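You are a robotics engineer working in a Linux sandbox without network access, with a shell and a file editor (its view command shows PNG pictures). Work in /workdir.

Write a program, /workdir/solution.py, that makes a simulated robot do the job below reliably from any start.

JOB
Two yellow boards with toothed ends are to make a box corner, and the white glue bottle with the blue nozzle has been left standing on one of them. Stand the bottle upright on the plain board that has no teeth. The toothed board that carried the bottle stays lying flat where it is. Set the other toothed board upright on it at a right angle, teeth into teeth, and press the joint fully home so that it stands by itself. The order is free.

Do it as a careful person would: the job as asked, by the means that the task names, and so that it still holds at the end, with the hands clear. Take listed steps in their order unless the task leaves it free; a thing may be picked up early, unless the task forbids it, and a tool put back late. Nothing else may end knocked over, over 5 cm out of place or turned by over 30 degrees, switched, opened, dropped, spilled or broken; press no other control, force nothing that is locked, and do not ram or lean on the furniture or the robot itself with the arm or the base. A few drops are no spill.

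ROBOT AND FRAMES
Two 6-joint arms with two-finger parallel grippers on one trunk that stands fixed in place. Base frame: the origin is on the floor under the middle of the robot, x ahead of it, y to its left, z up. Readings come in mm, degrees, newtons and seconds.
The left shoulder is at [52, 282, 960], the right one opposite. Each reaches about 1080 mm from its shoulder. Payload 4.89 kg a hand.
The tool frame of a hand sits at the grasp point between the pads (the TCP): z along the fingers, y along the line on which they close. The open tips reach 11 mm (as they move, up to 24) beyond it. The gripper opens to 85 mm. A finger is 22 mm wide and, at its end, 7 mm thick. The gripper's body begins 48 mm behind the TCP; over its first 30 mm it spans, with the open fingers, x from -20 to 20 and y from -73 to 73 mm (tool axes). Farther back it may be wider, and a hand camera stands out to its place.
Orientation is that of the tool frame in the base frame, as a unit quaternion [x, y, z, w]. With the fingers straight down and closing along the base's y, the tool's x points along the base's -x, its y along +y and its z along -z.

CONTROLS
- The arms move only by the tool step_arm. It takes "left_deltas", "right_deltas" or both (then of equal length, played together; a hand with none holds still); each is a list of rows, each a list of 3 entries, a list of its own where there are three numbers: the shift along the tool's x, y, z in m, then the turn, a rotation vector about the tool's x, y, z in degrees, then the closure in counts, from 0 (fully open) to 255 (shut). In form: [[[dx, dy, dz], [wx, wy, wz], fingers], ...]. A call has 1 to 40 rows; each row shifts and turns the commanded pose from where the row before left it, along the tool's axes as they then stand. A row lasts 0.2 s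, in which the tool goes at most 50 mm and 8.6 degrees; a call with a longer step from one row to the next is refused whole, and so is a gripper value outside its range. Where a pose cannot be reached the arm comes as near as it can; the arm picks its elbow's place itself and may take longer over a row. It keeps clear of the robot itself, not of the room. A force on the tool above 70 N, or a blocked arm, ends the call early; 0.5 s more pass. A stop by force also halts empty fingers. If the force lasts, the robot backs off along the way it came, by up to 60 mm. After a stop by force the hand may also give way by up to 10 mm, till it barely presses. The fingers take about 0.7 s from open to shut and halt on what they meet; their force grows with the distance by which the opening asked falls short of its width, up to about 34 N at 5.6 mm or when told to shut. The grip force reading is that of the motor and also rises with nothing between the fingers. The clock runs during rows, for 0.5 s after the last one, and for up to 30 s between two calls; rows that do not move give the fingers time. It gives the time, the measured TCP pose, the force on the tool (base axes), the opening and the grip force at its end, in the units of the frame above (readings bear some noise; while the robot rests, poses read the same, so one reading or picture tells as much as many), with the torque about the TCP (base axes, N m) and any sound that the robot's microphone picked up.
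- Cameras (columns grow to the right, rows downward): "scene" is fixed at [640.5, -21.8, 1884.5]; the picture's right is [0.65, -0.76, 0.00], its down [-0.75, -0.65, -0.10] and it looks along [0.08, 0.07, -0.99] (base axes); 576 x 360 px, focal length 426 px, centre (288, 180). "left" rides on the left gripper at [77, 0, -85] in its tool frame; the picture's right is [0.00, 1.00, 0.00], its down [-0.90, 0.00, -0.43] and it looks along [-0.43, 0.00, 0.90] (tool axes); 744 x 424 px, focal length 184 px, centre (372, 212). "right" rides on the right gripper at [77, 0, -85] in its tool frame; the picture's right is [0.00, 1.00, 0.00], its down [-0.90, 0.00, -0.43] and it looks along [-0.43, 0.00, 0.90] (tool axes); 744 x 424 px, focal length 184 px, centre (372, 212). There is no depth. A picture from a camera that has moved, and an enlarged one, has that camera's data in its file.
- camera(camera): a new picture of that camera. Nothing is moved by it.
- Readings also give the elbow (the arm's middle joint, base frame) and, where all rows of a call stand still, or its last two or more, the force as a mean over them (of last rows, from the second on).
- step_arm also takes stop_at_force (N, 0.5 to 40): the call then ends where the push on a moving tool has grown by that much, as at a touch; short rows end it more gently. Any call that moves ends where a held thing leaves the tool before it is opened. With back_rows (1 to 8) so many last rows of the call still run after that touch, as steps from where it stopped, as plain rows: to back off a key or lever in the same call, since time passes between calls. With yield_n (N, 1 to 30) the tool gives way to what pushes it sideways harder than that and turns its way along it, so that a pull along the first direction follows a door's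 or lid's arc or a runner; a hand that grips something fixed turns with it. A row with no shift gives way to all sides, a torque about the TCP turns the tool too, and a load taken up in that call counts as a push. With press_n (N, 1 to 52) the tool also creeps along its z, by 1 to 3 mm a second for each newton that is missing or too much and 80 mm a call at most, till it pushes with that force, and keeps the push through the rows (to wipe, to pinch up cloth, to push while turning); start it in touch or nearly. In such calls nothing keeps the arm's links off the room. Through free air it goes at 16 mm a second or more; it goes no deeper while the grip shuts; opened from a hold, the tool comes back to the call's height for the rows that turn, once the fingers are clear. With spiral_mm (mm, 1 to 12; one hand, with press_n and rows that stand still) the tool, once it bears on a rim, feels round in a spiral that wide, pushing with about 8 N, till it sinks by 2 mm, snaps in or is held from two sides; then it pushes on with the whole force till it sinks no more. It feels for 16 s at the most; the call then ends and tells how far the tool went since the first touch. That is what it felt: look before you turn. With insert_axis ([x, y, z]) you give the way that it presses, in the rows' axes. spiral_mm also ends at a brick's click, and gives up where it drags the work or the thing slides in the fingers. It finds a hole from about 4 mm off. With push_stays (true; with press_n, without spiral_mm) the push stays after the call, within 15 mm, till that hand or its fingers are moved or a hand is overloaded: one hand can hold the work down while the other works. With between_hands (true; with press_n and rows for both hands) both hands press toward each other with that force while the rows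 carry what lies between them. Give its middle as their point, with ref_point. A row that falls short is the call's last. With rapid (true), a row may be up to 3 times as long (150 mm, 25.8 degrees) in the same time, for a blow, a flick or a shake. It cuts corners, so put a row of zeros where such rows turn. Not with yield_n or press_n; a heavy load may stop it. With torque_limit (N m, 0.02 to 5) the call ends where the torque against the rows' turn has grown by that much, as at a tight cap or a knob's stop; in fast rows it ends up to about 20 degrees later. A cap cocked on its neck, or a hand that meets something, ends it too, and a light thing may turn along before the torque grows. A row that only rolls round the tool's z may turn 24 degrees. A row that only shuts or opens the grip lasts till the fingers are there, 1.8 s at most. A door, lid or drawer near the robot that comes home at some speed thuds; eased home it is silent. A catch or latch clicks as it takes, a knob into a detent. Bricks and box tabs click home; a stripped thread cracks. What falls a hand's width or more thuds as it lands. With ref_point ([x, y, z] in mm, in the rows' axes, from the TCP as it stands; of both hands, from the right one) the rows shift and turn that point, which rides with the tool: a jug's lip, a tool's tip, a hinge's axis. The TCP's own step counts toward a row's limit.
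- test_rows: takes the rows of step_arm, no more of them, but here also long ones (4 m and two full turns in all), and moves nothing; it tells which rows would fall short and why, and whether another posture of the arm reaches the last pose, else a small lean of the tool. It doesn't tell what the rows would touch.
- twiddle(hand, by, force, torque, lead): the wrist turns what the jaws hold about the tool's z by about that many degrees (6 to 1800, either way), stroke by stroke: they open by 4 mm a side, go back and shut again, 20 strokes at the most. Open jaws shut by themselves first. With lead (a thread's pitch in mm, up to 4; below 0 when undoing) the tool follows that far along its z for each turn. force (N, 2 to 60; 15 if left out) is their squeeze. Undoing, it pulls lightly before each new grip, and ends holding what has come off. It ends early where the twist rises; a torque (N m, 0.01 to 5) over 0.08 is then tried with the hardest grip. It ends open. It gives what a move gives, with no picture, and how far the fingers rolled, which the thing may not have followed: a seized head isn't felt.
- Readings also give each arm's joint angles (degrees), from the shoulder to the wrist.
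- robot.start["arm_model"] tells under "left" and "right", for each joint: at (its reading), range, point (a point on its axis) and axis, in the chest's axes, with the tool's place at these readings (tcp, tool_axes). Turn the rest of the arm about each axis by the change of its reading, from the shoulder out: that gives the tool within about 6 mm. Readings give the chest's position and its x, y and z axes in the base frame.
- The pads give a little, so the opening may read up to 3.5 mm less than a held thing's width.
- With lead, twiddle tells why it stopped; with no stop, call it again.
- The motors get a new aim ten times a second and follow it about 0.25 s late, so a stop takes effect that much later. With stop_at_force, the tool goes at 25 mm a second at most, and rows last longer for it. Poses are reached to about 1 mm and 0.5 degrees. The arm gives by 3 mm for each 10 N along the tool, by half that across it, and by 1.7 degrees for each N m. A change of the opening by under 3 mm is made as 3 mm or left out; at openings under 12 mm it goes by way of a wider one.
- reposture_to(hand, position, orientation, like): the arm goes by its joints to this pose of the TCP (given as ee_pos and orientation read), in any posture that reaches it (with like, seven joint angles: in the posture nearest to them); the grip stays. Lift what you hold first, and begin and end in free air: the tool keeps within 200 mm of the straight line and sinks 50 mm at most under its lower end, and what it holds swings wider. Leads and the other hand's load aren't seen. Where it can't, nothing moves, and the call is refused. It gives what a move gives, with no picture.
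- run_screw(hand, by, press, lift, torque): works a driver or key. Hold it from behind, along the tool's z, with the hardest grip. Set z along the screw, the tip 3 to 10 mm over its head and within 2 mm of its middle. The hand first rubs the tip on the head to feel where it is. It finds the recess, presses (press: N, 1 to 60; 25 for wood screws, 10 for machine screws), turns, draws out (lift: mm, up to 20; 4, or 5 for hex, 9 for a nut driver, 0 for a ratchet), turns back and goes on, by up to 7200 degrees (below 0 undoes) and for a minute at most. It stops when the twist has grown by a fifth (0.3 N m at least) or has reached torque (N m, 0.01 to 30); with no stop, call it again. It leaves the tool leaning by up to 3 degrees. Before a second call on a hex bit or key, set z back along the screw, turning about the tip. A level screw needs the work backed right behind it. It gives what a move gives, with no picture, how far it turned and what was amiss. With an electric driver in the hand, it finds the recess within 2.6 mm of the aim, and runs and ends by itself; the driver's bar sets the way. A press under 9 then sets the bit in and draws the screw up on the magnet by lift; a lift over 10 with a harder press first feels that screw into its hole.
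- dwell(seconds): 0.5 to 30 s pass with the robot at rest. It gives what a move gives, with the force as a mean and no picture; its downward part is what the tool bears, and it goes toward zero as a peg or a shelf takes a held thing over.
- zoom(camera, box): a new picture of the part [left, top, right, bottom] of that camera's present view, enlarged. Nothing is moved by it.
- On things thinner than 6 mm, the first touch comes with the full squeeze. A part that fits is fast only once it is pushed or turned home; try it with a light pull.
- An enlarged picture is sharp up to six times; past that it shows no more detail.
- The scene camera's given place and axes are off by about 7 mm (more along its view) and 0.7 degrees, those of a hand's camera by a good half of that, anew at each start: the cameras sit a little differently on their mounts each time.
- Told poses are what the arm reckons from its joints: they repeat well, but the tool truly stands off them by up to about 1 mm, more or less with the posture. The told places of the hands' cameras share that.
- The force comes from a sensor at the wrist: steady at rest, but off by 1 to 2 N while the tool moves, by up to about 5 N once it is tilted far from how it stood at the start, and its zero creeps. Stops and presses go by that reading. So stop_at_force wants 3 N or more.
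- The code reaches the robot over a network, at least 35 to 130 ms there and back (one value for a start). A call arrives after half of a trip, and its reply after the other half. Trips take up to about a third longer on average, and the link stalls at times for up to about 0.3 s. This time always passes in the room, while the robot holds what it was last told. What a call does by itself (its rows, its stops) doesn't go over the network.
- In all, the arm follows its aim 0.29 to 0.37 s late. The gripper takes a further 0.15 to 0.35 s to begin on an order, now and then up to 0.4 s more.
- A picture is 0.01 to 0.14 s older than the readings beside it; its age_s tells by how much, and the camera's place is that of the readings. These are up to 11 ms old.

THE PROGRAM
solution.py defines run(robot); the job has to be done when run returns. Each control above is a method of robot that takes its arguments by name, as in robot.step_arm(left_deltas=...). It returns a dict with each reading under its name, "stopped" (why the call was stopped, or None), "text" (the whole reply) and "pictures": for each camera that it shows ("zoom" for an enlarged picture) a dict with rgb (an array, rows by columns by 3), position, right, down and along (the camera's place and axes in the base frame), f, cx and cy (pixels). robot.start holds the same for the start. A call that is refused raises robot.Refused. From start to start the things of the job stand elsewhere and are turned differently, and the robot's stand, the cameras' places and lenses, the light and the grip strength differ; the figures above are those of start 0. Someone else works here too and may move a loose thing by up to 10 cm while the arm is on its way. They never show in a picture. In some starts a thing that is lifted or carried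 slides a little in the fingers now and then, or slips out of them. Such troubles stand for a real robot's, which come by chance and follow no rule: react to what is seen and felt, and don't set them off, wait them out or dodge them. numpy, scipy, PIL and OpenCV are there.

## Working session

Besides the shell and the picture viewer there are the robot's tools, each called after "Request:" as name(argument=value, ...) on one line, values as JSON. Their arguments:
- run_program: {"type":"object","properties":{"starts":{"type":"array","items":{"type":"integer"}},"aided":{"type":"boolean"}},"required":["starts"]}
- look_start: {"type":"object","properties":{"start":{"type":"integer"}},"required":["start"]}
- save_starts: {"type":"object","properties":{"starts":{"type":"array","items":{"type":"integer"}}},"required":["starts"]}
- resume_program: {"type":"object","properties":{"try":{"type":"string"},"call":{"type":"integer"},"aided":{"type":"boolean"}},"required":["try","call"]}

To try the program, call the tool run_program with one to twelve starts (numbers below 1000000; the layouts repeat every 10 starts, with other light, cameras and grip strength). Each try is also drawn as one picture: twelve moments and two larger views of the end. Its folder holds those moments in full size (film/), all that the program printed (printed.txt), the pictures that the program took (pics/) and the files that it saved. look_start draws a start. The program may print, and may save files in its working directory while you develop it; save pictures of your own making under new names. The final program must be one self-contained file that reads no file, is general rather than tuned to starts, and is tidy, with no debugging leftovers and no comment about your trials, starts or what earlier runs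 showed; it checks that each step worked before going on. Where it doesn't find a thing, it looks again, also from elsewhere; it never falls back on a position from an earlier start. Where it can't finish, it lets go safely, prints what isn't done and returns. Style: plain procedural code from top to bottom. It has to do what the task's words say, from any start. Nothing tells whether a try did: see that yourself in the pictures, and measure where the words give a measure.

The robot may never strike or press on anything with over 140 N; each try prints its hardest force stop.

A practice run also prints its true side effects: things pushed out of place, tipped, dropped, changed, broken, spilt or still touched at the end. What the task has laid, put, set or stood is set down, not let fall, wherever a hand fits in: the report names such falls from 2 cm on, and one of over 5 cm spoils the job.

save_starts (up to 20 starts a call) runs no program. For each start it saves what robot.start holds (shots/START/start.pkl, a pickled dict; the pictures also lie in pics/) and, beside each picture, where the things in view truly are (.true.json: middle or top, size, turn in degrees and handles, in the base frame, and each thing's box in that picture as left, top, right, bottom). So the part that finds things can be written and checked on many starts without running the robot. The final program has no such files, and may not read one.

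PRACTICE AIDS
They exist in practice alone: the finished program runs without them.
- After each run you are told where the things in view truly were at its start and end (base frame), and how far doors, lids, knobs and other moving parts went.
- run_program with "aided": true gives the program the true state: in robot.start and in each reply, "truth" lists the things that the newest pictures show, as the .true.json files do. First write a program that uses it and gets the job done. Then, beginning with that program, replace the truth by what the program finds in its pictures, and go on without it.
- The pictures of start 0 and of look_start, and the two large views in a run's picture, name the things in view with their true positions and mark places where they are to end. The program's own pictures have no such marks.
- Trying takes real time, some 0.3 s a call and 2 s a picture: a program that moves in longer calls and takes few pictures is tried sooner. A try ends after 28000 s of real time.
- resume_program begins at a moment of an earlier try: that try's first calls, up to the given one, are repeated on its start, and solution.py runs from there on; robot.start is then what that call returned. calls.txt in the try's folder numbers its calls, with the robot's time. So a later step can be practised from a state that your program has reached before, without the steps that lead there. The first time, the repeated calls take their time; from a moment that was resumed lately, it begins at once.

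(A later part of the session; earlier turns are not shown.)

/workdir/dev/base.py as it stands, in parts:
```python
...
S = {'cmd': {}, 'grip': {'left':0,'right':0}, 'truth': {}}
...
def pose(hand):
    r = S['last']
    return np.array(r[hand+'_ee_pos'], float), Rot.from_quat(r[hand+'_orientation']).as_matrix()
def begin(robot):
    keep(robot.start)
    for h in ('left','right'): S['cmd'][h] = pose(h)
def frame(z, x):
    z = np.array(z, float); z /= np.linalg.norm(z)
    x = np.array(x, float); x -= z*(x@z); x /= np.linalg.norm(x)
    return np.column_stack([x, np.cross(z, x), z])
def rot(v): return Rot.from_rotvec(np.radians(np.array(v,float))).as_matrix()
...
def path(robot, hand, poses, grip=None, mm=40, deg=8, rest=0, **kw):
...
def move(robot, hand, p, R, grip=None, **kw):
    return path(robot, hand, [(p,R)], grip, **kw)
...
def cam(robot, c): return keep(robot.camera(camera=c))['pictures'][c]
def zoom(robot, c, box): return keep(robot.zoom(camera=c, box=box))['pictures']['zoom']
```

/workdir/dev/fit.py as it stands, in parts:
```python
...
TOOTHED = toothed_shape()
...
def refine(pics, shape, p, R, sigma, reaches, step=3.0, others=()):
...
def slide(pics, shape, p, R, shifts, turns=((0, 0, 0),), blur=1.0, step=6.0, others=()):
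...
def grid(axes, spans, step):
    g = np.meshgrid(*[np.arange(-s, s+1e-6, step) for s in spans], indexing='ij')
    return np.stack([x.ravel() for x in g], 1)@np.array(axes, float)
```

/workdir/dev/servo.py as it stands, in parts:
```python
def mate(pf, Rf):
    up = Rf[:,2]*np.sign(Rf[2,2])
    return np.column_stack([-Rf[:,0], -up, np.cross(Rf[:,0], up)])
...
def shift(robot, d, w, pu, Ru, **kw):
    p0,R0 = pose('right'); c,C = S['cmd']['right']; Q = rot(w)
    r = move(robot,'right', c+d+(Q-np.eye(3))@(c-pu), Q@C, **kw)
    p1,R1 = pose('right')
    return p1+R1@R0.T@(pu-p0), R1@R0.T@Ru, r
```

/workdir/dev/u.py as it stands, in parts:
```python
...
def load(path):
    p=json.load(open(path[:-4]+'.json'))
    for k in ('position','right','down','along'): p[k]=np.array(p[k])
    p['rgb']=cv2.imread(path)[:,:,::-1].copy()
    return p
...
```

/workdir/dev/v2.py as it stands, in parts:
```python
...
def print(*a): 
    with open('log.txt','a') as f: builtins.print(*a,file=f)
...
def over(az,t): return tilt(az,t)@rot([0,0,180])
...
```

```bash
cd /workdir; sed -n '/^{.share/,$p' runs/012_start12/log.txt | grep -v "^ *truth.*side" | cut -c1-175 | head -64; echo; tail -n 14 runs/012_start6/log.txt | cut -c1-175
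```

```text
{'share': np.float64(0.8308351177730193), 'n': 467, 'rms': np.float64(0.3092477473735946), 'sd': array([0.06, 0.17, 0.2 , 0.35, 0.16, 0.19])}
{'share': np.float64(0.9507246376811594), 'n': 345, 'rms': np.float64(0.2820654196697065), 'sd': array([0.07, 0.23, 0.2 , 0.2 , 0.19, 0.11])}
   look rel [ 0.54 -0.1  26.38] ang [ 0.05 -0.    0.  ] pu [ 746.2  -103.39  905.84] pf [ 746.45 -103.45  879.45] 0.9 0.92
TRY 0
move right [ 747.5 -103.8 1068.6] -> [ 747.  -103.1 1068.7] ang [-0.3 -0.1 -0.1] F [-0.5, -0.2, -3.9] T [0.02, -0.09, -0.01] w 18.8 31.1 t 98.8  []
      truth 98.8 end board [747.0, -104.0, 996.0] -90.0 0 [894.0, 1099.0]
   look rel [ 0.03  0.39 24.22] ang [ 0.05 -0.04  0.03] pu [ 746.69 -103.87  903.68] pf [ 746.46 -103.45  879.46] 0.93 0.89
move right [ 747.6 -104.  1065.9] -> [ 747.1 -103.1 1066.2] ang [-0.2 -0.2 -0.1] F [-0.3, -0.2, -3.3] T [0.03, -0.05, 0.0] w 18.8 30.6 t 100.4  []
      truth 100.4 end board [747.0, -104.0, 994.0] -90.0 0 [892.0, 1096.0]
   look rel [-0.12  0.43 21.8 ] ang [ 0.05 -0.09 -0.01] pu [ 746.79 -103.89  901.26] pf [ 746.43 -103.44  879.46] 0.95 0.91
move right [ 747.6 -104.  1061.6] -> [ 747.3 -103.3 1063.5] ang [ 0.1 -0.2 -0.1] F [-0.4, -1.1, 1.6] T [0.15, -0.01, 0.0] w 18.8 30.5 t 103.1  []
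      truth 103.1 end board [748.0, -103.0, 991.0] -90.0 0 [889.0, 1094.0]
   look rel [-0.32  0.05 18.95] ang [ 0.42 -0.03 -0.01] pu [ 747.07 -103.18  898.41] pf [ 746.55 -103.1   879.47] 0.92 1.0
SWEEP
move right [ 745.3 -104.  1061.6] -> [ 746.  -103.4 1063.7] ang [-0.  -0.4 -0.2] F [3.2, -0.5, 3.3] T [0.12, -0.16, -0.06] w 18.8 30.8 t 105.7  []
      truth 105.7 end board [746.0, -103.0, 992.0] -90.0 0 [889.0, 1094.0]
      truth 105.7 end board [746.0, -104.0, 992.0] -90.0 0 [889.0, 1094.0]
   look rel [ 0.41  0.03 19.19] ang [ 0.34 -0.28  0.01] pu [ 746.36 -103.38  898.68] pf [ 746.57 -103.31  879.49] 0.95 0.88
move right [ 745.3 -104.  1066.6] -> [ 745.1 -103.8 1066.4] ang [-0.2 -0.2 -0.1] F [-0.1, -0.2, -4.6] T [0.03, -0.03, 0.0] w 18.8 30.9 t 107.5  []
      truth 107.5 end board [745.0, -104.0, 994.0] -90.0 0 [892.0, 1097.0]
   look rel [ 1.25  0.95 22.01] ang [ 0.11 -0.05  0.17] pu [ 744.98 -104.55  901.5 ] pf [ 745.99 -103.56  879.49] 0.89 0.93
TRY 1
move right [ 746.6 -103.9 1066.1] -> [ 746.4 -103.5 1066.2] ang [-0.2 -0.2 -0.1] F [-0.2, 0.0, -4.4] T [-0.03, -0.04, -0.01] w 18.8 31.2 t 109.2  []
      truth 109.2 end board [746.0, -104.0, 994.0] -90.0 0 [892.0, 1096.0]
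   look rel [ 0.15  0.64 21.84] ang [ 0.13 -0.07  0.17] pu [ 746.08 -104.22  901.3 ] pf [ 745.99 -103.55  879.46] 0.94 0.92
move right [ 746.6 -103.9 1061.8] -> [ 746.3 -103.7 1063.6] ang [-0.  -0.2 -0.1] F [-0.5, -0.6, -1.1] T [0.06, -0.03, 0.02] w 18.8 30.9 t 111.9  []
      truth 111.9 end board [747.0, -104.0, 991.0] -90.0 0 [889.0, 1094.0]
   look rel [-0.03  0.6  18.87] ang [ 0.39 -0.07  0.17] pu [ 746.14 -103.86  898.33] pf [ 745.91 -103.23  879.46] 0.96 0.95
SWEEP
move right [ 744.5 -103.9 1061.8] -> [ 745.2 -103.8 1063.3] ang [-0.  -0.5 -0.2] F [1.4, -0.9, -1.0] T [0.08, -0.21, -0.03] w 18.8 31.1 t 114.5  []
      truth 114.5 end board [746.0, -104.0, 991.0] -90.0 0 [888.0, 1094.0]
   look rel [ 0.22  0.68 18.53] ang [ 0.44 -0.42 -0.07] pu [ 745.79 -104.13  897.98] pf [ 745.81 -103.42  879.45] 0.94 0.89
move right [ 744.5 -103.9 1066.8] -> [ 744.4 -103.5 1067.2] ang [-0.2 -0.2 -0.1] F [-0.1, -0.3, -4.3] T [0.04, -0.01, -0.02] w 18.8 30.7 t 116.4  []
      truth 116.4 end board [745.0, -104.0, 995.0] -90.0 0 [892.0, 1097.0]
   look rel [ 0.09  0.28 22.9 ] ang [ 0.21 -0.15  0.53] pu [ 744.26 -103.92  902.38] pf [ 744.12 -103.61  879.49] 0.88 0.89
TRY 2
move right [ 744.6 -104.4 1065.4] -> [ 744.5 -103.3 1065.6] ang [-0.1 -0.2 -0.1] F [-0.3, -0.3, -3.8] T [0.03, -0.02, -0.01] w 18.8 30.8 t 118.0  []
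      truth 118.0 end board [745.0, -104.0, 993.0] -90.0 0 [891.0, 1096.0]
   look rel [-0.07  0.19 21.28] ang [ 0.31 -0.25  0.54] pu [ 744.45 -103.76  900.79] pf [ 744.16 -103.54  879.51] 0.92 0.91
move right [ 744.6 -104.4 1061.6] -> [ 744.4 -103.7 1063.7] ang [-0.  -0.2 -0.1] F [-0.8, -0.9, 2.5] T [0.1, -0.01, 0.0] w 18.8 31.2 t 120.5  []
      truth 120.5 end board [745.0, -104.0, 991.0] -90.0 0 [889.0, 1094.0]
   look rel [-0.24  0.63 18.93] ang [ 0.43 -0.21  0.52] pu [ 744.51 -103.87  898.45] pf [ 744.08 -103.21  879.52] 0.96 1.0
SWEEP
move right [ 742.4 -104.4 1061.6] -> [ 742.6 -104.1 1063.1] ang [-0.  -0.4 -0.1] F [0.5, -0.1, -0.9] T [0.09, -0.18, -0.01] w 18.8 30.5 t 123.1  []
      truth 123.1 end board [743.0, -104.0, 991.0] -90.0 1 [888.0, 1094.0]
   look rel [ 0.21  0.97 18.39] ang [ 0.45 -0.51  0.53] pu [ 743.82 -104.25  897.93] pf [ 743.84 -103.25  879.54] 0.97 0.85
move right [ 742.4 -104.4 1066.6] -> [ 742.1 -103.1 1066.5] ang [-0.2 -0.2 -0.1] F [-0.1, -0.2, -4.5] T [0.01, -0.03, 0.0] w 18.8 31.0 t 124.9  []
      truth 124.9 end board [743.0, -103.0, 994.0] -90.0 0 [892.0, 1097.0]
   look rel [-0.09  0.11 22.41] ang [ 0.22 -0.29  0.93] pu [ 742.75 -103.79  901.97] pf [ 742.43 -103.63  879.56] 0.9 0.97
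TRY 3
move right [ 742.3 -105.1 1065.7] -> [ 741.9 -104.4 1065.4] ang [-0.2 -0.2 -0.1] F [0.1, -0.4, -4.0] T [0.04, 0.01, 0.0] w 18.8 31.2 t 126.6  []
      truth 126.6 end board [742.0, -105.0, 993.0] -90.0 0 [890.0, 1096.0]
   look rel [ 0.37  1.28 21.14] ang [ 0.23 -0.32  0.96] pu [ 742.25 -104.94  900.71] pf [ 742.41 -103.62  879.57] 0.89 0.93
move right [ 742.3 -105.1 1062.1] -> [ 742.2 -104.5 1063.8] ang [-0.2  0.1 -0.1] F [0.8, -0.1, -0.3] T [0.0, 0.04, -0.02] w 18.8 31.2 t 129.0  []
      truth 129.0 end board [742.0, -105.0, 992.0] -90.0 0 [889.0, 1094.0]
   look rel [ 0.37  1.22 19.28] ang [ 0.24 -0.17  0.96] pu [ 742.16 -104.96  898.86] pf [ 742.34 -103.7   879.58] 0.9 0.99
SWEEP
move right [ 744.6 -105.1 1062. ] -> [ 743.4 -104.5 1063.6] ang [-0.1  0.2 -0.1] F [-2.8, -0.3, 0.1] T [0.04, 0.16, 0.0] w 18.8 30.9 t 131.7  []
      truth 131.7 end board [744.0, -105.0, 991.0] -90.0 0 [889.0, 1094.0]
   look rel [-0.24  1.13 18.99] ang [ 0.37 -0.01  0.96] pu [ 743.   -104.87  898.58] pf [ 742.57 -103.7   879.59] 0.91 0.9
move right [ 744.6 -105.1 1067. ] -> [ 744.7 -104.4 1067.4] ang [-0.2 -0.2 -0.1] F [0.1, -0.1, -4.3] T [-0.01, 0.01, -0.03] w 18.8 30.9 t 133.5  []
      truth 133.5 end board [745.0, -105.0, 995.0] -90.0 0 [893.0, 1098.0]
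   look rel [-1.89  1.33 23.05] ang [ 0.23 -0.42  0.88] pu [ 745.01 -105.02  902.62] pf [ 742.89 -103.62  879.59] 0.91 0.95
TRY 4

move right [ 745.2  -54.3 1030.7] -> [ 745.9  -55.6 1045.4] ang [ 1.5 -0.4 -0.1] F [-0.6, -6.5, 27.2] T [1.07, 0.35, -0.08] w 18.9 44.1 t 111.4  ['heard: snap']
      truth 111.4 side board [746.0, 41.0, 880.0] -90.0 0 [870.0, 889.0]
      truth 111.4 end board [746.0, -54.0, 974.0] -90.0 1 [871.0, 1076.0]
move right [ 745.9  -55.6 1045.4] -> [ 745.8  -56.8 1045.4] ang [0.5 0.1 0. ] F [0.5, -5.0, -1.3] T [0.37, 0.05, -0.01] w 18.9 43.8 t 113.6  []
      truth 113.6 side board [745.0, 41.0, 883.0] -90.0 1 [870.0, 895.0]
      truth 113.6 end board [745.0, -55.0, 974.0] -90.0 1 [871.0, 1076.0]
move right [ 745.9  -55.6 1045.4] -> [ 746.2  -58.7 1042.7] ang [ 0.6  0.3 -0.1] F [0.4, -10.4, -4.0] T [0.53, 0.02, 0.02] w 48.0 0.1 t 115.4  []
      truth 115.4 side board [745.0, 40.0, 879.0] -90.0 0 [870.0, 889.0]
      truth 115.4 end board [746.0, -53.0, 973.0] -90.0 0 [870.0, 1075.0]
move right [746.2 -58.7 997.7] -> [ 747.4  -57.5 1027.7] ang [ 2.6 -0.7 -0. ] F [-0.8, -0.5, 3.4] T [0.19, 0.01, 0.04] w 48.3 0.8 t 120.1 stopped in row 21 (right hand): the f
      truth 120.1 side board [745.0, 40.0, 880.0] -90.0 0 [870.0, 889.0]
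move right [ 747.4  -57.5 1107.7] -> [ 747.5  -57.9 1106.7] ang [-0.3  0.1  0. ] F [-0.3, -0.7, -0.2] T [0.09, -0.02, 0.0] w 48.3 0.1 t 122.0  []
      truth 122.0 side board [745.0, 40.0, 879.0] -90.0 0 [870.0, 889.0]
move left [ 747.   57. 1059.] -> [ 745.5   60.3 1055.5] ang [-1.4  0.2 -0.1] F [-0.7, 0.8, 0.5] T [-0.05, -0.11, -0.01] w 84.8 0.1 t 123.7  []
```

```bash
cd /workdir
grep -n "" runs/012_start12/calls.txt | sed -n 76,92p | cut -d: -f2 | tr '\n' ';'; grep -n "t 9[0-9]\.\|t 8[0-9]\." runs/012_start12/log.txt | cut -c1-150
```

```text
76 94.0 s camera;77 94.1 s zoom;78 96.3 s step_arm;79 96.4 s camera;80 96.6 s zoom;81 97.2 s zoom;82 98.8 s step_arm;83 98.9 s zoom;84 100.4 s step_arm;85 100.5 s zoom;86 103.1 s step_arm;87 103.2 s zoom;88 105.7 s step_arm;89 105.8 s zoom;90 107.5 s step_arm;91 107.7 s zoom;92 109.2 s step_arm;56:move right [ 748.  -135.1 1068. ] -> [ 747.  -135.1 1066.9] ang [-0.2 -0.   0.3] F [0.3, -3.3, -4.1] T [0.35, -0.03, 0.34] w 18.8 30.7 t 82.0  []
58:move right [ 748.  -135.1 1058. ] -> [ 747.5 -135.  1063.7] ang [-0.1 -0.   0.3] F [0.2, -3.1, -2.5] T [0.35, -0.06, 0.31] w 18.8 30.6 t 83.8 stopp
60:move right [ 747.5 -135.  1063.7] -> [ 747.5 -135.1 1063.8] ang [0. 0. 0.] F [-0.1, -2.9, 0.0] T [0.28, -0.04, 0.3] w 35.6 0.0 t 85.2  []
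63:move right [ 748.  -137.  1044.5] -> [ 747.5 -136.5 1044.5] ang [-0.3 -0.1 -0.1] F [0.1, 0.1, 0.2] T [-0.02, -0.02, 0.01] w 35.6 0.1 t 88.5  []
64:move right [ 748.  -137.  1044.5] -> [ 747.4 -136.4 1044.6] ang [-0.3 -0.1 -0.1] F [-0.8, 0.4, 1.3] T [-0.08, 0.0, 0.02] w 19.2 31.1 t 89.9  []
65:move left [ 747.  -38. 1008.] -> [ 749.5  -38.3 1006.5] ang [ 0.2 -0.   0.6] F [1.4, 0.2, -0.3] T [-0.02, 0.17, -0.08] w 85.2 0.1 t 91.6  []
66:move right [ 748.  -137.  1070.5] -> [ 747.7 -136.5 1070.1] ang [-0.3 -0.1 -0.1] F [-0.1, -0.3, -4.6] T [0.02, 0.0, -0.03] w 19.2 30.9 t 93.9  []
68:move right [ 747. -103. 1071.] -> [ 746.5 -102.6 1070.7] ang [-0.3 -0.1 -0.1] F [-0.4, -0.5, -3.9] T [0.07, -0.07, -0.01] w 18.8 31.4 t 96.3  []
74:move right [ 747.5 -103.8 1068.6] -> [ 747.  -103.1 1068.7] ang [-0.3 -0.1 -0.1] F [-0.5, -0.2, -3.9] T [0.02, -0.09, -0.01] w 18.8 31.1 t 98.8  []
```

```bash
cd /workdir && cat > dev/e1.py <<'E'
def run(robot):
    begin(robot); S['grip']['right']=255
    j=np.array([747,-103,889.])
    RV = frame([0,-np.sin(np.radians(35)),-np.cos(np.radians(35))],[0,1,0])
    move(robot,'left',j+[0,78,140],RV,rest=2)
    cam(robot,'left')
    BOX=[292,104,452,195]
    def lk(pf,Rf,pu,Ru,first=False):
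        z=zoom(robot,'left',BOX)
        if first:
            G = grid(np.eye(3),[6,6,6],1.5)
            s,pf,Rf=slide([z],TOOTHED,pf,Rf,G,others=[(TOOTHED,pu,Ru)],blur=2.5)
            s,pu,Ru=slide([z],TOOTHED,pu,Ru,G,blur=2.5)
        pu,Ru,i=refine([z],TOOTHED,pu,Ru,[3,3,3,.3,.5,.5],[2,1.5,1,.5,.3],others=[(TOOTHED,pf,Rf)])
        pf,Rf,j=refine([z],TOOTHED,pf,Rf,[2,2,2,.3,.3,.5] if first else [2,1,.1,.05,.05,.5],[2,1.5,1,.5,.3],others=[(TOOTHED,pu,Ru)])
        return pf,Rf,pu,Ru
    pf=np.array([746.5,-103.4,879.5]); Rf=rot([0,0,180]); Ru=mate(pf,Rf); pu=pf+[0,0,26.3]
    pf,Rf,pu,Ru=lk(pf,Rf,pu,Ru,True)
    for x in (0,-.3,.3,-.6,.6,0,-.2,.2,-.45,.45,0,.9,-.9):
        for it in range(3):
            w = np.degrees(Rot.from_matrix(mate(pf,Rf)@Ru.T).as_rotvec())*(it==0)
            pu,Ru,r = shift(robot,pf+Rf@[x,3,21]-pu,w,pu,Ru,rest=2,mm=4)
            pf,Rf,pu,Ru=lk(pf,Rf,pu,Ru)
            h=(pu-pf)@Rf
            if it and abs(h[0]-x)<.2: break
        f0=np.array(r['right_ft_force'])
        pu,Ru,r = shift(robot,np.array([0,0,16-h[2]]),(0,0,0),pu,Ru,mm=1,rest=2)
        pf,Rf,pu,Ru=lk(pf,Rf,pu,Ru)
        builtins.print(x,'hover',h,'down',(pu-pf)@Rf,'ang',np.degrees(Rot.from_matrix(Ru@mate(pf,Rf).T).as_rotvec()),'F',np.array(r['right_ft_force'])-f0,'pf',pf)
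        pu,Ru,r = shift(robot,np.array([0,0,5.5]),(0,0,0),pu,Ru,mm=2,rest=2)
        pf,Rf,pu,Ru=lk(pf,Rf,pu,Ru)
E
cat dev/base.py dev/fit.py dev/servo.py dev/v2.py dev/e1.py > solution.py
```

```text
(no output)
```

Request:
resume_program(try="012_start12", call=78, aided=true)

```text
start 12: the program ran to its end; ended at 219 s after 127 calls; force stops 0; side effects: pine end is still touched; picture: runs/013_start12/film.png
truly, at the start (base frame, mm): glue bottle middle [760.0, 30.0, 976.0], turned -90.0 degrees; uncut blank middle [809.0, 482.0, 879.0], turned -72.0 degrees; yellow pine side board middle [747.0, -10.0, 879.0], turned -90.0 degrees
truly, at the end (base frame, mm): glue bottle middle [809.0, 481.0, 976.0], turned -56.0 degrees; uncut blank middle [809.0, 482.0, 879.0], turned -72.0 degrees; yellow pine side board middle [748.0, -10.0, 879.0], turned -90.0 degrees; yellow pine end board middle [749.0, -107.0, 993.0], turned -90.0 degrees
0 hover [-0.09  3.02 21.02] down [-0.54  2.79 16.27] ang [ 0.14 -0.03 -0.16] F [ 0.  -0.4  0.1] pf [ 745.94 -103.14  879.73]
-0.3 hover [ 0.05  2.94 21.22] down [-0.23  2.96 15.63] ang [-0.12  0.33 -0.06] F [0.1 0.  0.4] pf [ 746.   -103.23  879.72]
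0.3 hover [ 0.79  2.89 21.15] down [ 0.89  2.38 19.49] ang [-0.12 -0.04  0.28] F [2.7 0.4 8.8] pf [ 745.94 -103.54  879.73]
-0.6 hover [-1.15  3.14 21.12] down [-1.07  3.1  19.33] ang [0.02 0.23 0.12] F [2.5 0.  7.2] pf [ 745.89 -102.96  879.72]
0.6 hover [ 0.44  2.43 20.97] down [ 1.21  2.47 19.32] ang [-0.03  0.36 -0.58] F [2.  0.  7.1] pf [ 745.96 -103.2   879.71]
0 hover [ 0.13  2.67 21.2 ] down [-0.11  2.84 15.29] ang [-0.22  0.13  0.03] F [0.1 0.  0. ] pf [ 745.79 -103.26  879.71]
-0.2 hover [ 0.28  3.04 20.97] down [-0.07  3.05 15.46] ang [-0.13 -0.4   0.13] F [0.1 0.  0.9] pf [ 745.73 -103.27  879.7 ]
0.2 hover [ 0.05  3.42 21.32] down [-0.35  3.93 15.85] ang [0.07 0.13 0.07] F [ 0.3 -0.4  0.4] pf [ 745.78 -102.85  879.7 ]
-0.45 hover [-0.47  2.64 20.82] down [-0.45  2.61 15.77] ang [0.05 0.13 0.01] F [0.2 0.1 0.4] pf [ 746.   -103.22  879.69]
0.45 hover [ 0.19  2.8  20.74] down [-0.14  3.24 16.68] ang [ 0.02  0.1  -0.08] F [0.1 0.  0.6] pf [ 746.35 -102.84  879.66]
0 hover [-0.25  2.02 21.43] down [-0.38  2.02 16.19] ang [ 0.1  -0.31 -0.01] F [0.1 0.  0.5] pf [ 746.09 -103.22  879.67]
0.9 hover [ 0.73  2.46 20.92] down [ 1.52  2.66 19.35] ang [-0.04  0.3  -0.16] F [0.5 0.3 7.4] pf [ 746.36 -103.15  879.66]
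-0.9 hover [-1.19  2.34 21.14] down [-1.12  2.27 19.44] ang [-0.08  0.27 -0.01] F [0.4 0.2 7.5] pf [ 746.32 -103.15  879.65]
```

```bash
cd /workdir
R=runs/012_start6/pics; cat $R/006_zoom.json; echo; ls $R | grep png | tr '\n' ' '; echo; cat shots/3/pics/000_left.true.json 2>/dev/null | head -c 900; ls shots/3 shots/3/pics; python3 -c "
import pickle; s=pickle.load(open('shots/3/start.pkl','rb')); print(s.keys()); print({k:(type(v),getattr(v,'shape',v)) for k,v in s['pictures']['left'].items()})"
```

```text
{"position": [497.8, 219.2, 1279.3], "right": [0.0001, 1.0, 0.0002], "down": [0.6754, -0.0003, 0.7375], "along": [0.7375, -0.0, -0.6754], "f": 831.2, "cx": 744.1, "cy": 464.6, "age_s": 0.024}
000_left.png 000_right.png 000_scene.png 003_scene.png 004_right.png 005_left.png 006_zoom.png 008_left.png 009_zoom.png 012_left.png 014_left.png 016_left.png 019_left.png 021_left.png 023_left.png 026_left.png 028_left.png 030_left.png 033_left.png 035_left.png 040_left.png 042_left.png 043_zoom.png 046_zoom.png 048_zoom.png 051_right.png 054_left.png 056_left.png 058_right.png 062_right.png 065_left.png 066_right.png 069_left.png 073_left.png 075_left.png 079_left.png 083_right.png 085_left.png 086_zoom.png 089_left.png 090_zoom.png 092_left.png 093_zoom.png 094_zoom.png 097_zoom.png 099_zoom.png 101_zoom.png 104_zoom.png 106_zoom.png 110_zoom.png 114_right.png 116_left.png 117_zoom.png 119_left.png 120_right.png 
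{"time_s": 0.0, "things": [{"name": "glue bottle", "centre": [710.0, 30.0, 976.0], "size": [66.0, 42.0, 175.0], "yaw": -90.0, "tilt": 0, "foot_top_z": [889.0, 1064.0], "box": [239, 223, 298, 285]}, {"name": "uncut blank", "centre": [762.0, 277.0, 879.0], "size": [205.0, 165.0, 19.0], "yaw": -152.0, "tilt": 0, "foot_top_z": [870.0, 889.0], "box": [335, 198, 426, 282]}, {"name": "yellow pine side board", "centre": [697.0, -10.0, 879.0], "size": [205.0, 165.0, 19.0], "yaw": -90.0, "tilt": 0, "foot_top_z": [870.0, 889.0], "box": [216, 191, 316, 251]}]}shots/3:
pics
start.pkl

shots/3/pics:
000_left.json
000_left.png
000_left.true.json
000_right.json
000_right.png
000_right.true.json
000_scene.json
000_scene.png
000_scene.true.json
dict_keys(['stopped', 'text', 'time_s', 'left_ee_pos', 'left_orientation', 'left_ft_force', 'left_ft_torque', 'left_gripper_width', 'left_grasp_force', 'left_joint angles', 'left_elbow', 'right_ee_pos', 'right_orientation', 'right_ft_force', 'right_ft_torque', 'right_gripper_width', 'right_grasp_force', 'right_joint angles', 'right_elbow', 'chest position', 'chest axes', 'pictures', 'arm_model'])
{'position': (<class 'numpy.ndarray'>, (3,)), 'right': (<class 'numpy.ndarray'>, (3,)), 'down': (<class 'numpy.ndarray'>, (3,)), 'along': (<class 'numpy.ndarray'>, (3,)), 'f': (<class 'float'>, 184.3), 'cx': (<class 'float'>, 372.0), 'cy': (<class 'float'>, 212.0), 'age_s': (<class 'float'>, 0.02), 'rgb': (<class 'numpy.ndarray'>, (424, 744, 3))}
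```

```bash
mkdir -p /workdir/src && cd /workdir && cat > src/a_head.py <<'E'
"""Stand the glue bottle on the plain board and join the two toothed boards into a box corner.

The left hand moves the bottle and then watches the joint; the right hand stands the loose
board up and presses it in. Lengths are in mm and angles in degrees, in the base frame.
A pose is a pair (position, 3 x 3 matrix whose columns are the axes).
"""
import cv2
import numpy as np
from scipy.spatial.transform import Rotation

# The boards. A toothed board's frame sits in the middle of its row of teeth:
# x along the row (a tooth lies at the +x edge), y toward the tips, z across the thickness.
WIDTH, LENGTH, THICK = 165.1, 205.0, 19.05
TEETH, PITCH, DEPTH, PLAY = 13, 12.7, 19.05, 0.06
BACK = DEPTH / 2 - LENGTH

X, Y, UP = np.eye(3)


# ---------------------------------------------------------------- geometry

def unit(v):
    return np.asarray(v, float) / np.linalg.norm(v)


def turn(degrees):
    """The rotation matrix of a rotation vector."""
    return Rotation.from_rotvec(np.radians(degrees)).as_matrix()


def turn_of(R):
    """The rotation vector of a rotation matrix."""
    return np.degrees(Rotation.from_matrix(R).as_rotvec())


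def heading(azimuth):
    return turn(azimuth * UP) @ X


def azimuth_of(v):
    return np.degrees(np.arctan2(v[1], v[0]))


def level(v):
    return np.asarray(v, float) * [1, 1, 0]


def frame(z, x):
    """Axes with the given z, and with x as near to the given one as can be."""
    z = unit(z)
    x = unit(x - z * (x @ z))
    return np.column_stack([x, np.cross(z, x), z])


def lattice(axes, spans, step):
    """Shifts on a regular grid along the given axes, up to the span either way."""
    lines = [step * np.arange(-(span // step), span // step + 1) for span in spans]
    return np.stack([g.ravel() for g in np.meshgrid(*lines)], 1) @ np.array(axes, float)


def board_shape(outline, blocks):
    """A board's edges (from a to b) and the solid blocks (low to high) that may hide them."""
    corners = np.array(outline, float)
    following = np.roll(corners, -1, axis=0)
    half = np.full(len(corners), THICK / 2)
    x0, x1, y0, y1 = np.array(blocks, float).T
    z = np.full(len(x0), THICK / 2)
    return {'a': np.vstack([np.c_[corners, half], np.c_[corners, -half], np.c_[corners, half]]),
            'b': np.vstack([np.c_[following, half], np.c_[following, -half], np.c_[corners, -half]]),
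            'low': np.c_[x0, y0, -z], 'high': np.c_[x1, y1, z]}


def toothed_shape():
    root, tip, side = -DEPTH / 2, DEPTH / 2, WIDTH / 2
    outline = [(-side, root), (-side, BACK), (side, BACK)]
    blocks = [(-side, side, BACK, root)]
    for k in range(TEETH):
        x1 = side - k * PITCH - PLAY
        x0 = x1 - PITCH / 2 + 2 * PLAY
        outline += [(x1, root), (x1, tip), (x0, tip), (x0, root)]
        blocks.append((x0, x1, root - 1, tip))
    return board_shape(outline, blocks)


def plain_shape():
    x, y = WIDTH / 2, LENGTH / 2
    return board_shape([(-x, -y), (x, -y), (x, y), (-x, y)], [(-x, x, -y, y)])


TOOTHED, PLAIN = toothed_shape(), plain_shape()

E
cat > src/b_edges.py <<'E'

# ---------------------------------------------------------------- pictures and edges

def project(pic, points):
    d = np.asarray(points, float) - pic['position']
    depth = np.maximum(d @ pic['along'], 1e-3)
    return np.stack([pic['cx'] + pic['f'] * (d @ pic['right']) / depth,
                     pic['cy'] + pic['f'] * (d @ pic['down']) / depth], -1)


def ray(pic, uv):
    u, v = (np.asarray(uv) - [pic['cx'], pic['cy']]) / pic['f']
    return unit(pic['along'] + u * pic['right'] + v * pic['down'])


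def in_sight(pic, uv):
    """Which pixels lie in the picture and clear of the hand's own fingers."""
    rows, columns = pic['rgb'].shape[:2]
    inside = (uv > 4).all(-1) & (uv[..., 0] < columns - 4) & (uv[..., 1] < rows - 4)
    if pic['camera'] == 'scene':
        return inside
    u, v = (uv[..., 0] - pic['cx']) / pic['f'], (uv[..., 1] - pic['cy']) / pic['f']
    return inside & ((v < 0.12) | (np.abs(u) > 0.48 + v))


def sample(image, uv):
    """The image's values at any array of pixel places."""
    places = (uv.reshape(-1, 2) - 0.5).astype(np.float32)
    count = len(places)
    places = np.vstack([places, np.zeros((-count % 1024, 2), np.float32)]).reshape(-1, 1024, 2)
    values = cv2.remap(image, places, None, cv2.INTER_LINEAR, borderMode=cv2.BORDER_REPLICATE)
    return values.reshape(-1, *image.shape[2:])[:count].reshape(*uv.shape[:-1], *image.shape[2:])


def smooth(pic):
    if 'smooth' not in pic:
        pic['smooth'] = cv2.GaussianBlur(pic['rgb'].astype(np.float32), (0, 0), 0.8)
    return pic['smooth']


def edge_field(image, faint=0.02):
    """Cosine and sine of twice the gradient's direction, fading out where the edge is faint."""
    logs = np.log(image + 20)
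    gx, gy = (cv2.Sobel(logs, cv2.CV_32F, dx, 1 - dx) / 8 for dx in (1, 0))
    xx, xy, yy = (gx * gx).sum(2), (gx * gy).sum(2), (gy * gy).sum(2)
    return np.dstack([xx - yy, 2 * xy]) / (xx + yy + faint ** 2)[..., None]


def hidden(eye, points, shape, pose):
    """Which points the board hides from the eye."""
    p, R = pose
    origin, way = (eye - p) @ R, (points - eye) @ R
    way = np.where(np.abs(way) < 1e-9, 1e-9, way)[:, None]
    t0, t1 = (shape['low'] + 0.03 - origin) / way, (shape['high'] - 0.03 - origin) / way
    near, far = np.minimum(t0, t1).max(2), np.maximum(t0, t1).min(2)
    return ((near < far) & (near < 1) & (far > 0)).any(1)


def seen_edges(pic, shape, pose, step, boards):
    """Points on the edges in view: place and direction on the board, edge number, pixel, pixels per mm."""
    p, R = pose
    span = shape['b'] - shape['a']
    length = np.linalg.norm(span, axis=1)
    count = np.maximum(1, length // step).astype(int)
    edge = np.repeat(np.arange(len(span)), count)
    part = np.concatenate([(np.arange(n) + 0.5) / n - 0.5 for n in count])
    way = span[edge] / length[edge, None]
    local = shape['a'][edge] + span[edge] / 2 + (part * (length[edge] - 2))[:, None] * way
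    points = local @ R.T + p
    uv = project(pic, points)
    seen = in_sight(pic, uv) & ((points - pic['position']) @ pic['along'] > 15)
    for board in boards:
        seen[seen] = ~hidden(pic['position'], points[seen], *board)
    tangent = (project(pic, points + 0.1 * way @ R.T) - uv) * 10
    return local[seen], way[seen], edge[seen], uv[seen], tangent[seen]


def lone_edges(pic, shape, pose, others, step=3.0):
    """Those edge points in view that have no parallel edge within three pixels."""
    boards = [(shape, pose), *others]
    sets = [seen_edges(pic, *board, step, boards) for board in boards]
    local, _, edge, uv, tangent = sets[0]
    lone = np.ones(len(uv), bool)
    for k, (_, _, edge2, uv2, tangent2) in enumerate(sets):
        scale = np.linalg.norm(tangent2, axis=1) + 1e-9
        way = tangent2 / scale[:, None]
        normal = way[:, ::-1] * [-1, 1]
        along = np.abs(uv @ way.T - (uv2 * way).sum(1))
        across = np.abs(uv @ normal.T - (uv2 * normal).sum(1))
        parallel = np.abs(tangent @ way.T) > 0.8 * np.linalg.norm(tangent, axis=1)[:, None]
        foreign = (edge[:, None] != edge2) | (k > 0)
        lone &= ~((along < 0.8 * step * scale) & (across < 3) & parallel & foreign).any(1)
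    return local[lone], uv[lone], tangent[lone]


def nearest_edges(pic, uv, tangent, reach):
    """Across each point: the normal, the pixel of the most likely edge in reach, and its weight."""
    tangent = tangent / (np.linalg.norm(tangent, axis=1, keepdims=True) + 1e-12)
    normal = tangent[:, ::-1] * [-1, 1]
    steps = np.arange(-reach - 1.5, reach + 1.51, 0.5)
    strip = (uv[:, None, None] + steps[:, None, None] * normal[:, None, None]
             + np.array([-1.5, 0, 1.5])[:, None] * tangent[:, None, None])
    profile = sample(smooth(pic), strip).mean(2)
    slope = np.linalg.norm(profile[:, 4:] - profile[:, :-4], axis=2)
    steps, inner = steps[3:-3], slope[:, 1:-1]
    peak = (inner >= slope[:, :-2]) & (inner > slope[:, 2:])
    merit = peak * np.sqrt(inner) * np.exp(-0.5 * (steps / (0.7 * reach)) ** 2)
    best, each = merit.argmax(1), np.arange(len(uv))
    before, top, after = (slope[each, best + k] for k in range(3))
    offset = steps[best] + 0.25 * (before - after) / np.minimum(before - 2 * top + after, -1e-6)
    weight = np.clip((top - 4) / 16, 0, 1) * peak.any(1)
    return normal, uv + np.clip(offset, -reach, reach)[:, None] * normal, weight


def slide_board(pic, shape, pose, shifts, turns=(np.zeros(3),), blur=1.0, others=()):
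    """Among the shifted and turned poses, the one whose edges agree best with the picture."""
    p, R = pose
    local, way = seen_edges(pic, shape, pose, 6.0, [(shape, pose), *others])[:2]
    if len(local) < 10:
        return 0.0, pose
    if 'field' not in pic:
        pic['field'] = edge_field(smooth(pic))
    field = cv2.GaussianBlur(pic['field'], (0, 0), max(0.6, blur * pic['f'] / np.linalg.norm(p - pic['position'])))
    field[[0, -1]] = field[:, [0, -1]] = 0
    best = (-1.0, pose)
    for w in turns:
        Q = turn(w) @ R
        points = local @ Q.T + p
        tangent = project(pic, points + 0.1 * way @ Q.T) - project(pic, points)
        angle = 2 * np.arctan2(tangent[:, 0], -tangent[:, 1])
        found = sample(field, project(pic, points + shifts[:, None]))
        score = (found[..., 0] * np.cos(angle) + found[..., 1] * np.sin(angle)).mean(1)
        if score.max() > best[0]:
            best = (score.max(), (p + shifts[score.argmax()], Q))
    return best


def fit_board(pic, shape, pose, doubt, reaches=(2, 1.5, 1, 0.5, 0.3), others=()):
    """Pull a board's edges onto those of the picture.

    doubt holds how far the pose may be off (three shifts, three turns).
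    Gives the pose, the share of edge points that agree, and the pose's covariance.
    """
    p, R = pose
    prior = np.diag(1 / np.square(doubt, dtype=float))
    for reach in reaches:
        local, uv, tangent = lone_edges(pic, shape, (p, R), others)
        if len(local) < 30:
            return pose, 0.0, np.linalg.inv(prior)
        reach = max(1.5, reach * pic['f'] / np.linalg.norm(p - pic['position']))
        normal, found, weight = nearest_edges(pic, uv, tangent, reach)
        for k in range(5):
            points = local @ R.T + p
            uv = project(pic, points)
            miss = ((found - uv) * normal).sum(1)
            depth = (points - pic['position']) @ pic['along']
            outward = ((uv - [pic['cx'], pic['cy']]) * normal).sum(1)
            rate = (pic['f'] * normal @ [pic['right'], pic['down']] - np.outer(outward, pic['along'])) / depth[:, None]
            rate = np.c_[rate, np.radians(np.cross(points - p, rate))]
            trust = weight / (1 + (miss / max(0.5, 0.6 * reach * 0.75 ** k)) ** 2) ** 2 / 4
            information = prior + rate.T @ (rate * trust[:, None])
            drift = np.r_[p - pose[0], turn_of(R @ pose[1].T)]
            step = np.linalg.solve(information, rate.T @ (trust * miss) - prior @ drift)
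            p, R = p + step[:3], turn(step[3:]) @ R
    return (p, R), np.mean((np.abs(miss) < 0.8) & (weight > 0.15)), np.linalg.inv(information)

E
cat > src/c_search.py <<'E'

# ---------------------------------------------------------------- searching the bench

CELL = 2.0
SEARCH_X, SEARCH_Y = np.arange(400, 1150, CELL), np.arange(-650, 800, CELL)


def from_above(pic, height):
    """The picture laid out on a level plane (rows along y, columns along x), and where it is seen."""
    x, y = np.meshgrid(SEARCH_X, SEARCH_Y)
    uv = project(pic, np.dstack([x, y, np.full(x.shape, height)]))
    image = sample(pic['rgb'].astype(np.float32), uv)
    return image, cv2.erode(in_sight(pic, uv).astype(np.float32), np.ones((7, 7)))


def stencil_axes(azimuth, radius):
    """Distances along and across a direction, for each cell of a square stencil."""
    x, y = np.meshgrid(*[CELL * np.arange(-(radius // CELL), radius // CELL + 1)] * 2)
    c, s, _ = heading(azimuth)
    return c * x + s * y, c * y - s * x


def spread(image, stencil):
    return cv2.filter2D(image, -1, stencil.astype(np.float32), borderType=cv2.BORDER_CONSTANT)


def peaks(scores, azimuths, height, count, apart):
    """The best places in a stack of score maps, as (score, position, azimuth)."""
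    best, which = scores.max(0), scores.argmax(0)
    found = []
    for _ in range(count):
        row, column = np.unravel_index(best.argmax(), best.shape)
        found.append((best[row, column], np.array([SEARCH_X[column], SEARCH_Y[row], height]),
                      azimuths[which[row, column]]))
        cv2.circle(best, (int(column), int(row)), int(apart / CELL), -1.0, -1)
    return found


def rows_of_teeth(pic, top):
    """Places where the picture has stripes of the teeth's pitch and extent."""
    image, seen = from_above(pic, top)
    grey = np.log(image.mean(2) + 20)
    ripple = (grey - cv2.GaussianBlur(grey, (0, 0), PITCH / CELL / 2.5)) * seen
    azimuths, scores = np.arange(0, 180, 6), []
    for azimuth in azimuths:
        along, across = stencil_axes(azimuth, 86)
        window = (np.abs(along) < WIDTH / 2) & (np.abs(across) < DEPTH / 2)
        window = window / window.sum()
        phase = 2 * np.pi * along / PITCH
        wave = np.hypot(spread(ripple, window * np.cos(phase)), spread(ripple, window * np.sin(phase)))
        scores.append(wave / np.sqrt(np.abs(spread(ripple ** 2, window)) + 0.04 ** 2))
    return peaks(np.array(scores), azimuths, top - THICK / 2, 4, 70)


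def plain_outlines(pics, top):
    """Places where the pictures have the four sides of a board's top."""
    fields = []
    for pic in pics:
        image, seen = from_above(pic, top)
        field = edge_field(cv2.GaussianBlur(image, (0, 0), 0.7))
        fields.append(cv2.GaussianBlur(field * seen[..., None], (0, 0), 1.2))
    field = np.mean(fields, axis=0)
    azimuths, scores = np.arange(0, 180, 3), []
    for azimuth in azimuths:
        along, across = stencil_axes(azimuth, 136)
        agreement = field @ heading(2 * azimuth)[:2].astype(np.float32)
        sides = []
        for sign in (-1, 1):
            long_side = (np.abs(sign * along - WIDTH / 2) < CELL) & (np.abs(across) < LENGTH / 2)
            short_side = (np.abs(sign * across - LENGTH / 2) < CELL) & (np.abs(along) < WIDTH / 2)
            sides += [spread(agreement, long_side / long_side.sum()), spread(-agreement, short_side / short_side.sum())]
        scores.append(np.prod(np.maximum(np.array(sides), 0) + 0.03, axis=0) ** 0.25)
    return peaks(np.array(scores), azimuths, top - THICK / 2, 6, 50)

E
cat > dev/h.py <<'E'
import json, cv2, numpy as np, glob, re, time, os, sys
np.set_printoptions(precision=2, suppress=True, linewidth=200)
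def lib():
    g={}
    for f in sorted(glob.glob('/workdir/src/*.py')): exec(compile(open(f).read(),f,'exec'),g)
    return g
def load(path,camera=None):
    p=json.load(open(path[:-4]+'.json'))
    for k in ('position','right','down','along'): p[k]=np.array(p[k],float)
    p['rgb']=cv2.imread(path)[:,:,::-1].copy()
    p['camera']=camera or path[:-4].split('_')[-1]
    return p
def truth(start):
    T={}
    for f in glob.glob('/workdir/shots/%d/pics/*.true.json'%(start%10))+glob.glob('/workdir/shots/%d/pics/*.true.json'%(start%10+10)):
        for t in json.load(open(f))['things']: T[t['name'].replace('yellow pine ','')]=t
    if 'end board' not in T: T['end board']={'centre':list(np.array(T['side board']['centre'])+[168,-223,0]),'yaw':90}
    return T
def draw(g,pic,boards,scale=1):
    im=cv2.resize(pic['rgb'],None,fx=scale,fy=scale,interpolation=cv2.INTER_CUBIC)
    for k,b in enumerate(boards):
        uv=g['seen_edges'](pic,*b,2,boards)[3]
        for u in uv: cv2.circle(im,(int((u[0]*scale-.5)*16),int((u[1]*scale-.5)*16)),10,[(255,0,0),(0,0,255),(0,160,0)][k%3],-1,cv2.LINE_AA,4)
    return im[:,:,::-1]
E
cat > dev/t3.py <<'E'
from h import *
g=lib()
for s in range(1,13):
    R='/workdir/runs/008_start%d/pics/'%s; T=truth(s)
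    sc,r,l=load(R+'003_scene.png'),load(R+'004_right.png'),load(R+'005_left.png')
    side=np.array(T['side board']['centre'])+[0,-93,0]; end=np.array(T['end board']['centre'])+[0,93,0]
    out=''
    t=time.time()
    for pic in (r,l):
        for sco,p,a in g['rows_of_teeth'](pic,889)[:3]:
            n='S' if np.linalg.norm(p-side)<30 else 'E' if np.linalg.norm(p-end)<30 else '-'
            d=p-(side if n=='S' else end)
            out+=' %s%.2f'%(n,sco)+('(%d,%d,%d)'%(d[0],d[1],a) if n!='-' else '')
        out+=' |'
    t1=time.time()
    b=np.array(T['uncut blank']['centre'])
    for pics in ([l],[l,r],[sc]):
        for sco,p,a in g['plain_outlines'](pics,889)[:4]:
            n='B' if np.linalg.norm(p-b)<30 else 's' if np.linalg.norm(p-side-[0,93,0])<40 else 'e' if np.linalg.norm(p-end+[0,93,0])<40 else '-'
            out+=' %s%.2f'%(n,sco)
        out+=' |'
    print(s,out,round(t1-t,1),round(time.time()-t1,1))
E
cd dev && python3 t3.py
```

```text
1  S0.63(-5,-1,0) E0.58(1,-2,0) -0.48 | S0.53(-11,1,0) E0.46(-9,2,0) -0.41 | B0.50 e0.47 s0.41 -0.35 | B0.46 e0.45 s0.36 -0.27 | B0.67 -0.52 e0.51 s0.45 | 1.7 11.2
2  S0.64(-5,3,0) E0.57(3,2,0) -0.50 | S0.58(-11,-1,0) E0.53(-1,-2,0) -0.44 | e0.61 B0.53 s0.47 -0.31 | e0.51 s0.43 B0.36 -0.26 | B0.63 -0.39 -0.38 e0.34 | 1.5 10.8
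3  S0.54(-1,-3,0) -0.45 E0.45(-3,-2,0) | E0.55(-7,12,0) S0.54(-9,11,0) -0.41 | e0.54 B0.45 s0.41 -0.35 | e0.42 B0.34 -0.27 s0.25 | e0.64 B0.64 s0.53 -0.44 | 1.5 10.7
4  S0.63(-3,1,0) E0.54(5,2,0) -0.48 | E0.53(-1,2,0) S0.52(-3,3,0) -0.44 | B0.49 e0.40 s0.39 -0.34 | e0.40 B0.37 s0.37 -0.36 | B0.55 e0.40 -0.38 -0.34 | 1.5 11.7
5  S0.53(-11,-1,0) -0.46 -0.44 | S0.52(-5,5,0) E0.43(1,6,0) -0.39 | s0.41 B0.38 e0.37 -0.30 | B0.39 e0.34 -0.30 s0.27 | B0.73 -0.41 -0.40 e0.38 | 1.7 12.2
6  S0.62(-7,1,0) E0.53(3,4,0) -0.48 | S0.59(-3,1,0) E0.51(1,0,0) -0.45 | e0.67 s0.51 B0.34 -0.30 | e0.55 s0.44 -0.33 B0.29 | e0.63 s0.48 B0.46 -0.40 | 1.7 12.7
7  S0.54(-13,9,0) E0.52(-1,8,0) -0.47 | S0.48(-5,9,0) -0.40 E0.36(-5,10,0) | e0.62 B0.40 s0.39 -0.33 | e0.53 s0.37 -0.29 -0.28 | s0.57 -0.43 e0.43 -0.30 | 1.6 12.0
8  S0.63(1,-1,0) E0.52(11,-2,0) -0.48 | E0.59(-9,-6,0) S0.57(-15,-7,0) -0.45 | e0.49 B0.40 s0.37 -0.33 | e0.45 B0.33 s0.33 -0.28 | B0.67 -0.52 s0.47 e0.37 | 1.7 12.0
9  S0.59(-9,-1,0) E0.50(-5,2,0) -0.49 | E0.55(11,-8,0) S0.54(1,-7,0) -0.42 | e0.47 B0.43 s0.37 -0.29 | e0.39 s0.36 -0.34 B0.32 | B0.63 e0.58 -0.50 s0.39 | 1.6 11.5
10  S0.62(-7,3,0) E0.55(-1,4,0) -0.48 | S0.56(-11,-1,0) E0.47(5,-2,0) -0.42 | e0.64 s0.42 B0.40 -0.33 | e0.53 B0.48 s0.46 -0.31 | B0.70 s0.55 -0.54 e0.53 | 1.5 11.0
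11  S0.64(1,3,0) E0.62(7,4,0) -0.49 | S0.55(-11,1,0) E0.41(-5,0,0) -0.41 | e0.50 s0.47 B0.46 -0.32 | s0.43 e0.38 B0.34 -0.28 | B0.64 e0.56 s0.51 -0.45 | 1.5 11.2
12  S0.63(-5,3,0) E0.57(3,4,0) -0.49 | E0.57(7,0,0) S0.55(1,-1,0) -0.45 | B0.49 e0.45 s0.42 -0.32 | s0.42 e0.41 B0.33 -0.30 | e0.64 B0.62 -0.41 -0.33 | 1.5 11.0
```

```bash
cd /workdir/dev && cat > t4.py <<'E'
from h import *
g=lib(); rows=[]
for s in (6,7):
    R='/workdir/runs/008_start%d/pics/'%s; T=truth(s); row=[]
    for n in ('003_scene','004_right','005_left'):
        pic=load(R+n+'.png'); im,seen=g['from_above'](pic,889)
        im=(im*(0.6+0.4*seen[...,None])).astype(np.uint8)[:,:,::-1].copy()
        for sco,p,a in g['rows_of_teeth'](pic,889):
            c=(int((p[0]-400)/2),int((p[1]+650)/2)); cv2.circle(im,c,4,(0,0,255),1); cv2.putText(im,'%.2f %d'%(sco,a),c,0,.4,(0,0,255))
        row.append(im)
    rows.append(np.hstack(row))
cv2.imwrite('../m.png',np.vstack(rows))
E
python3 t4.py
```

```text
(no output)
```

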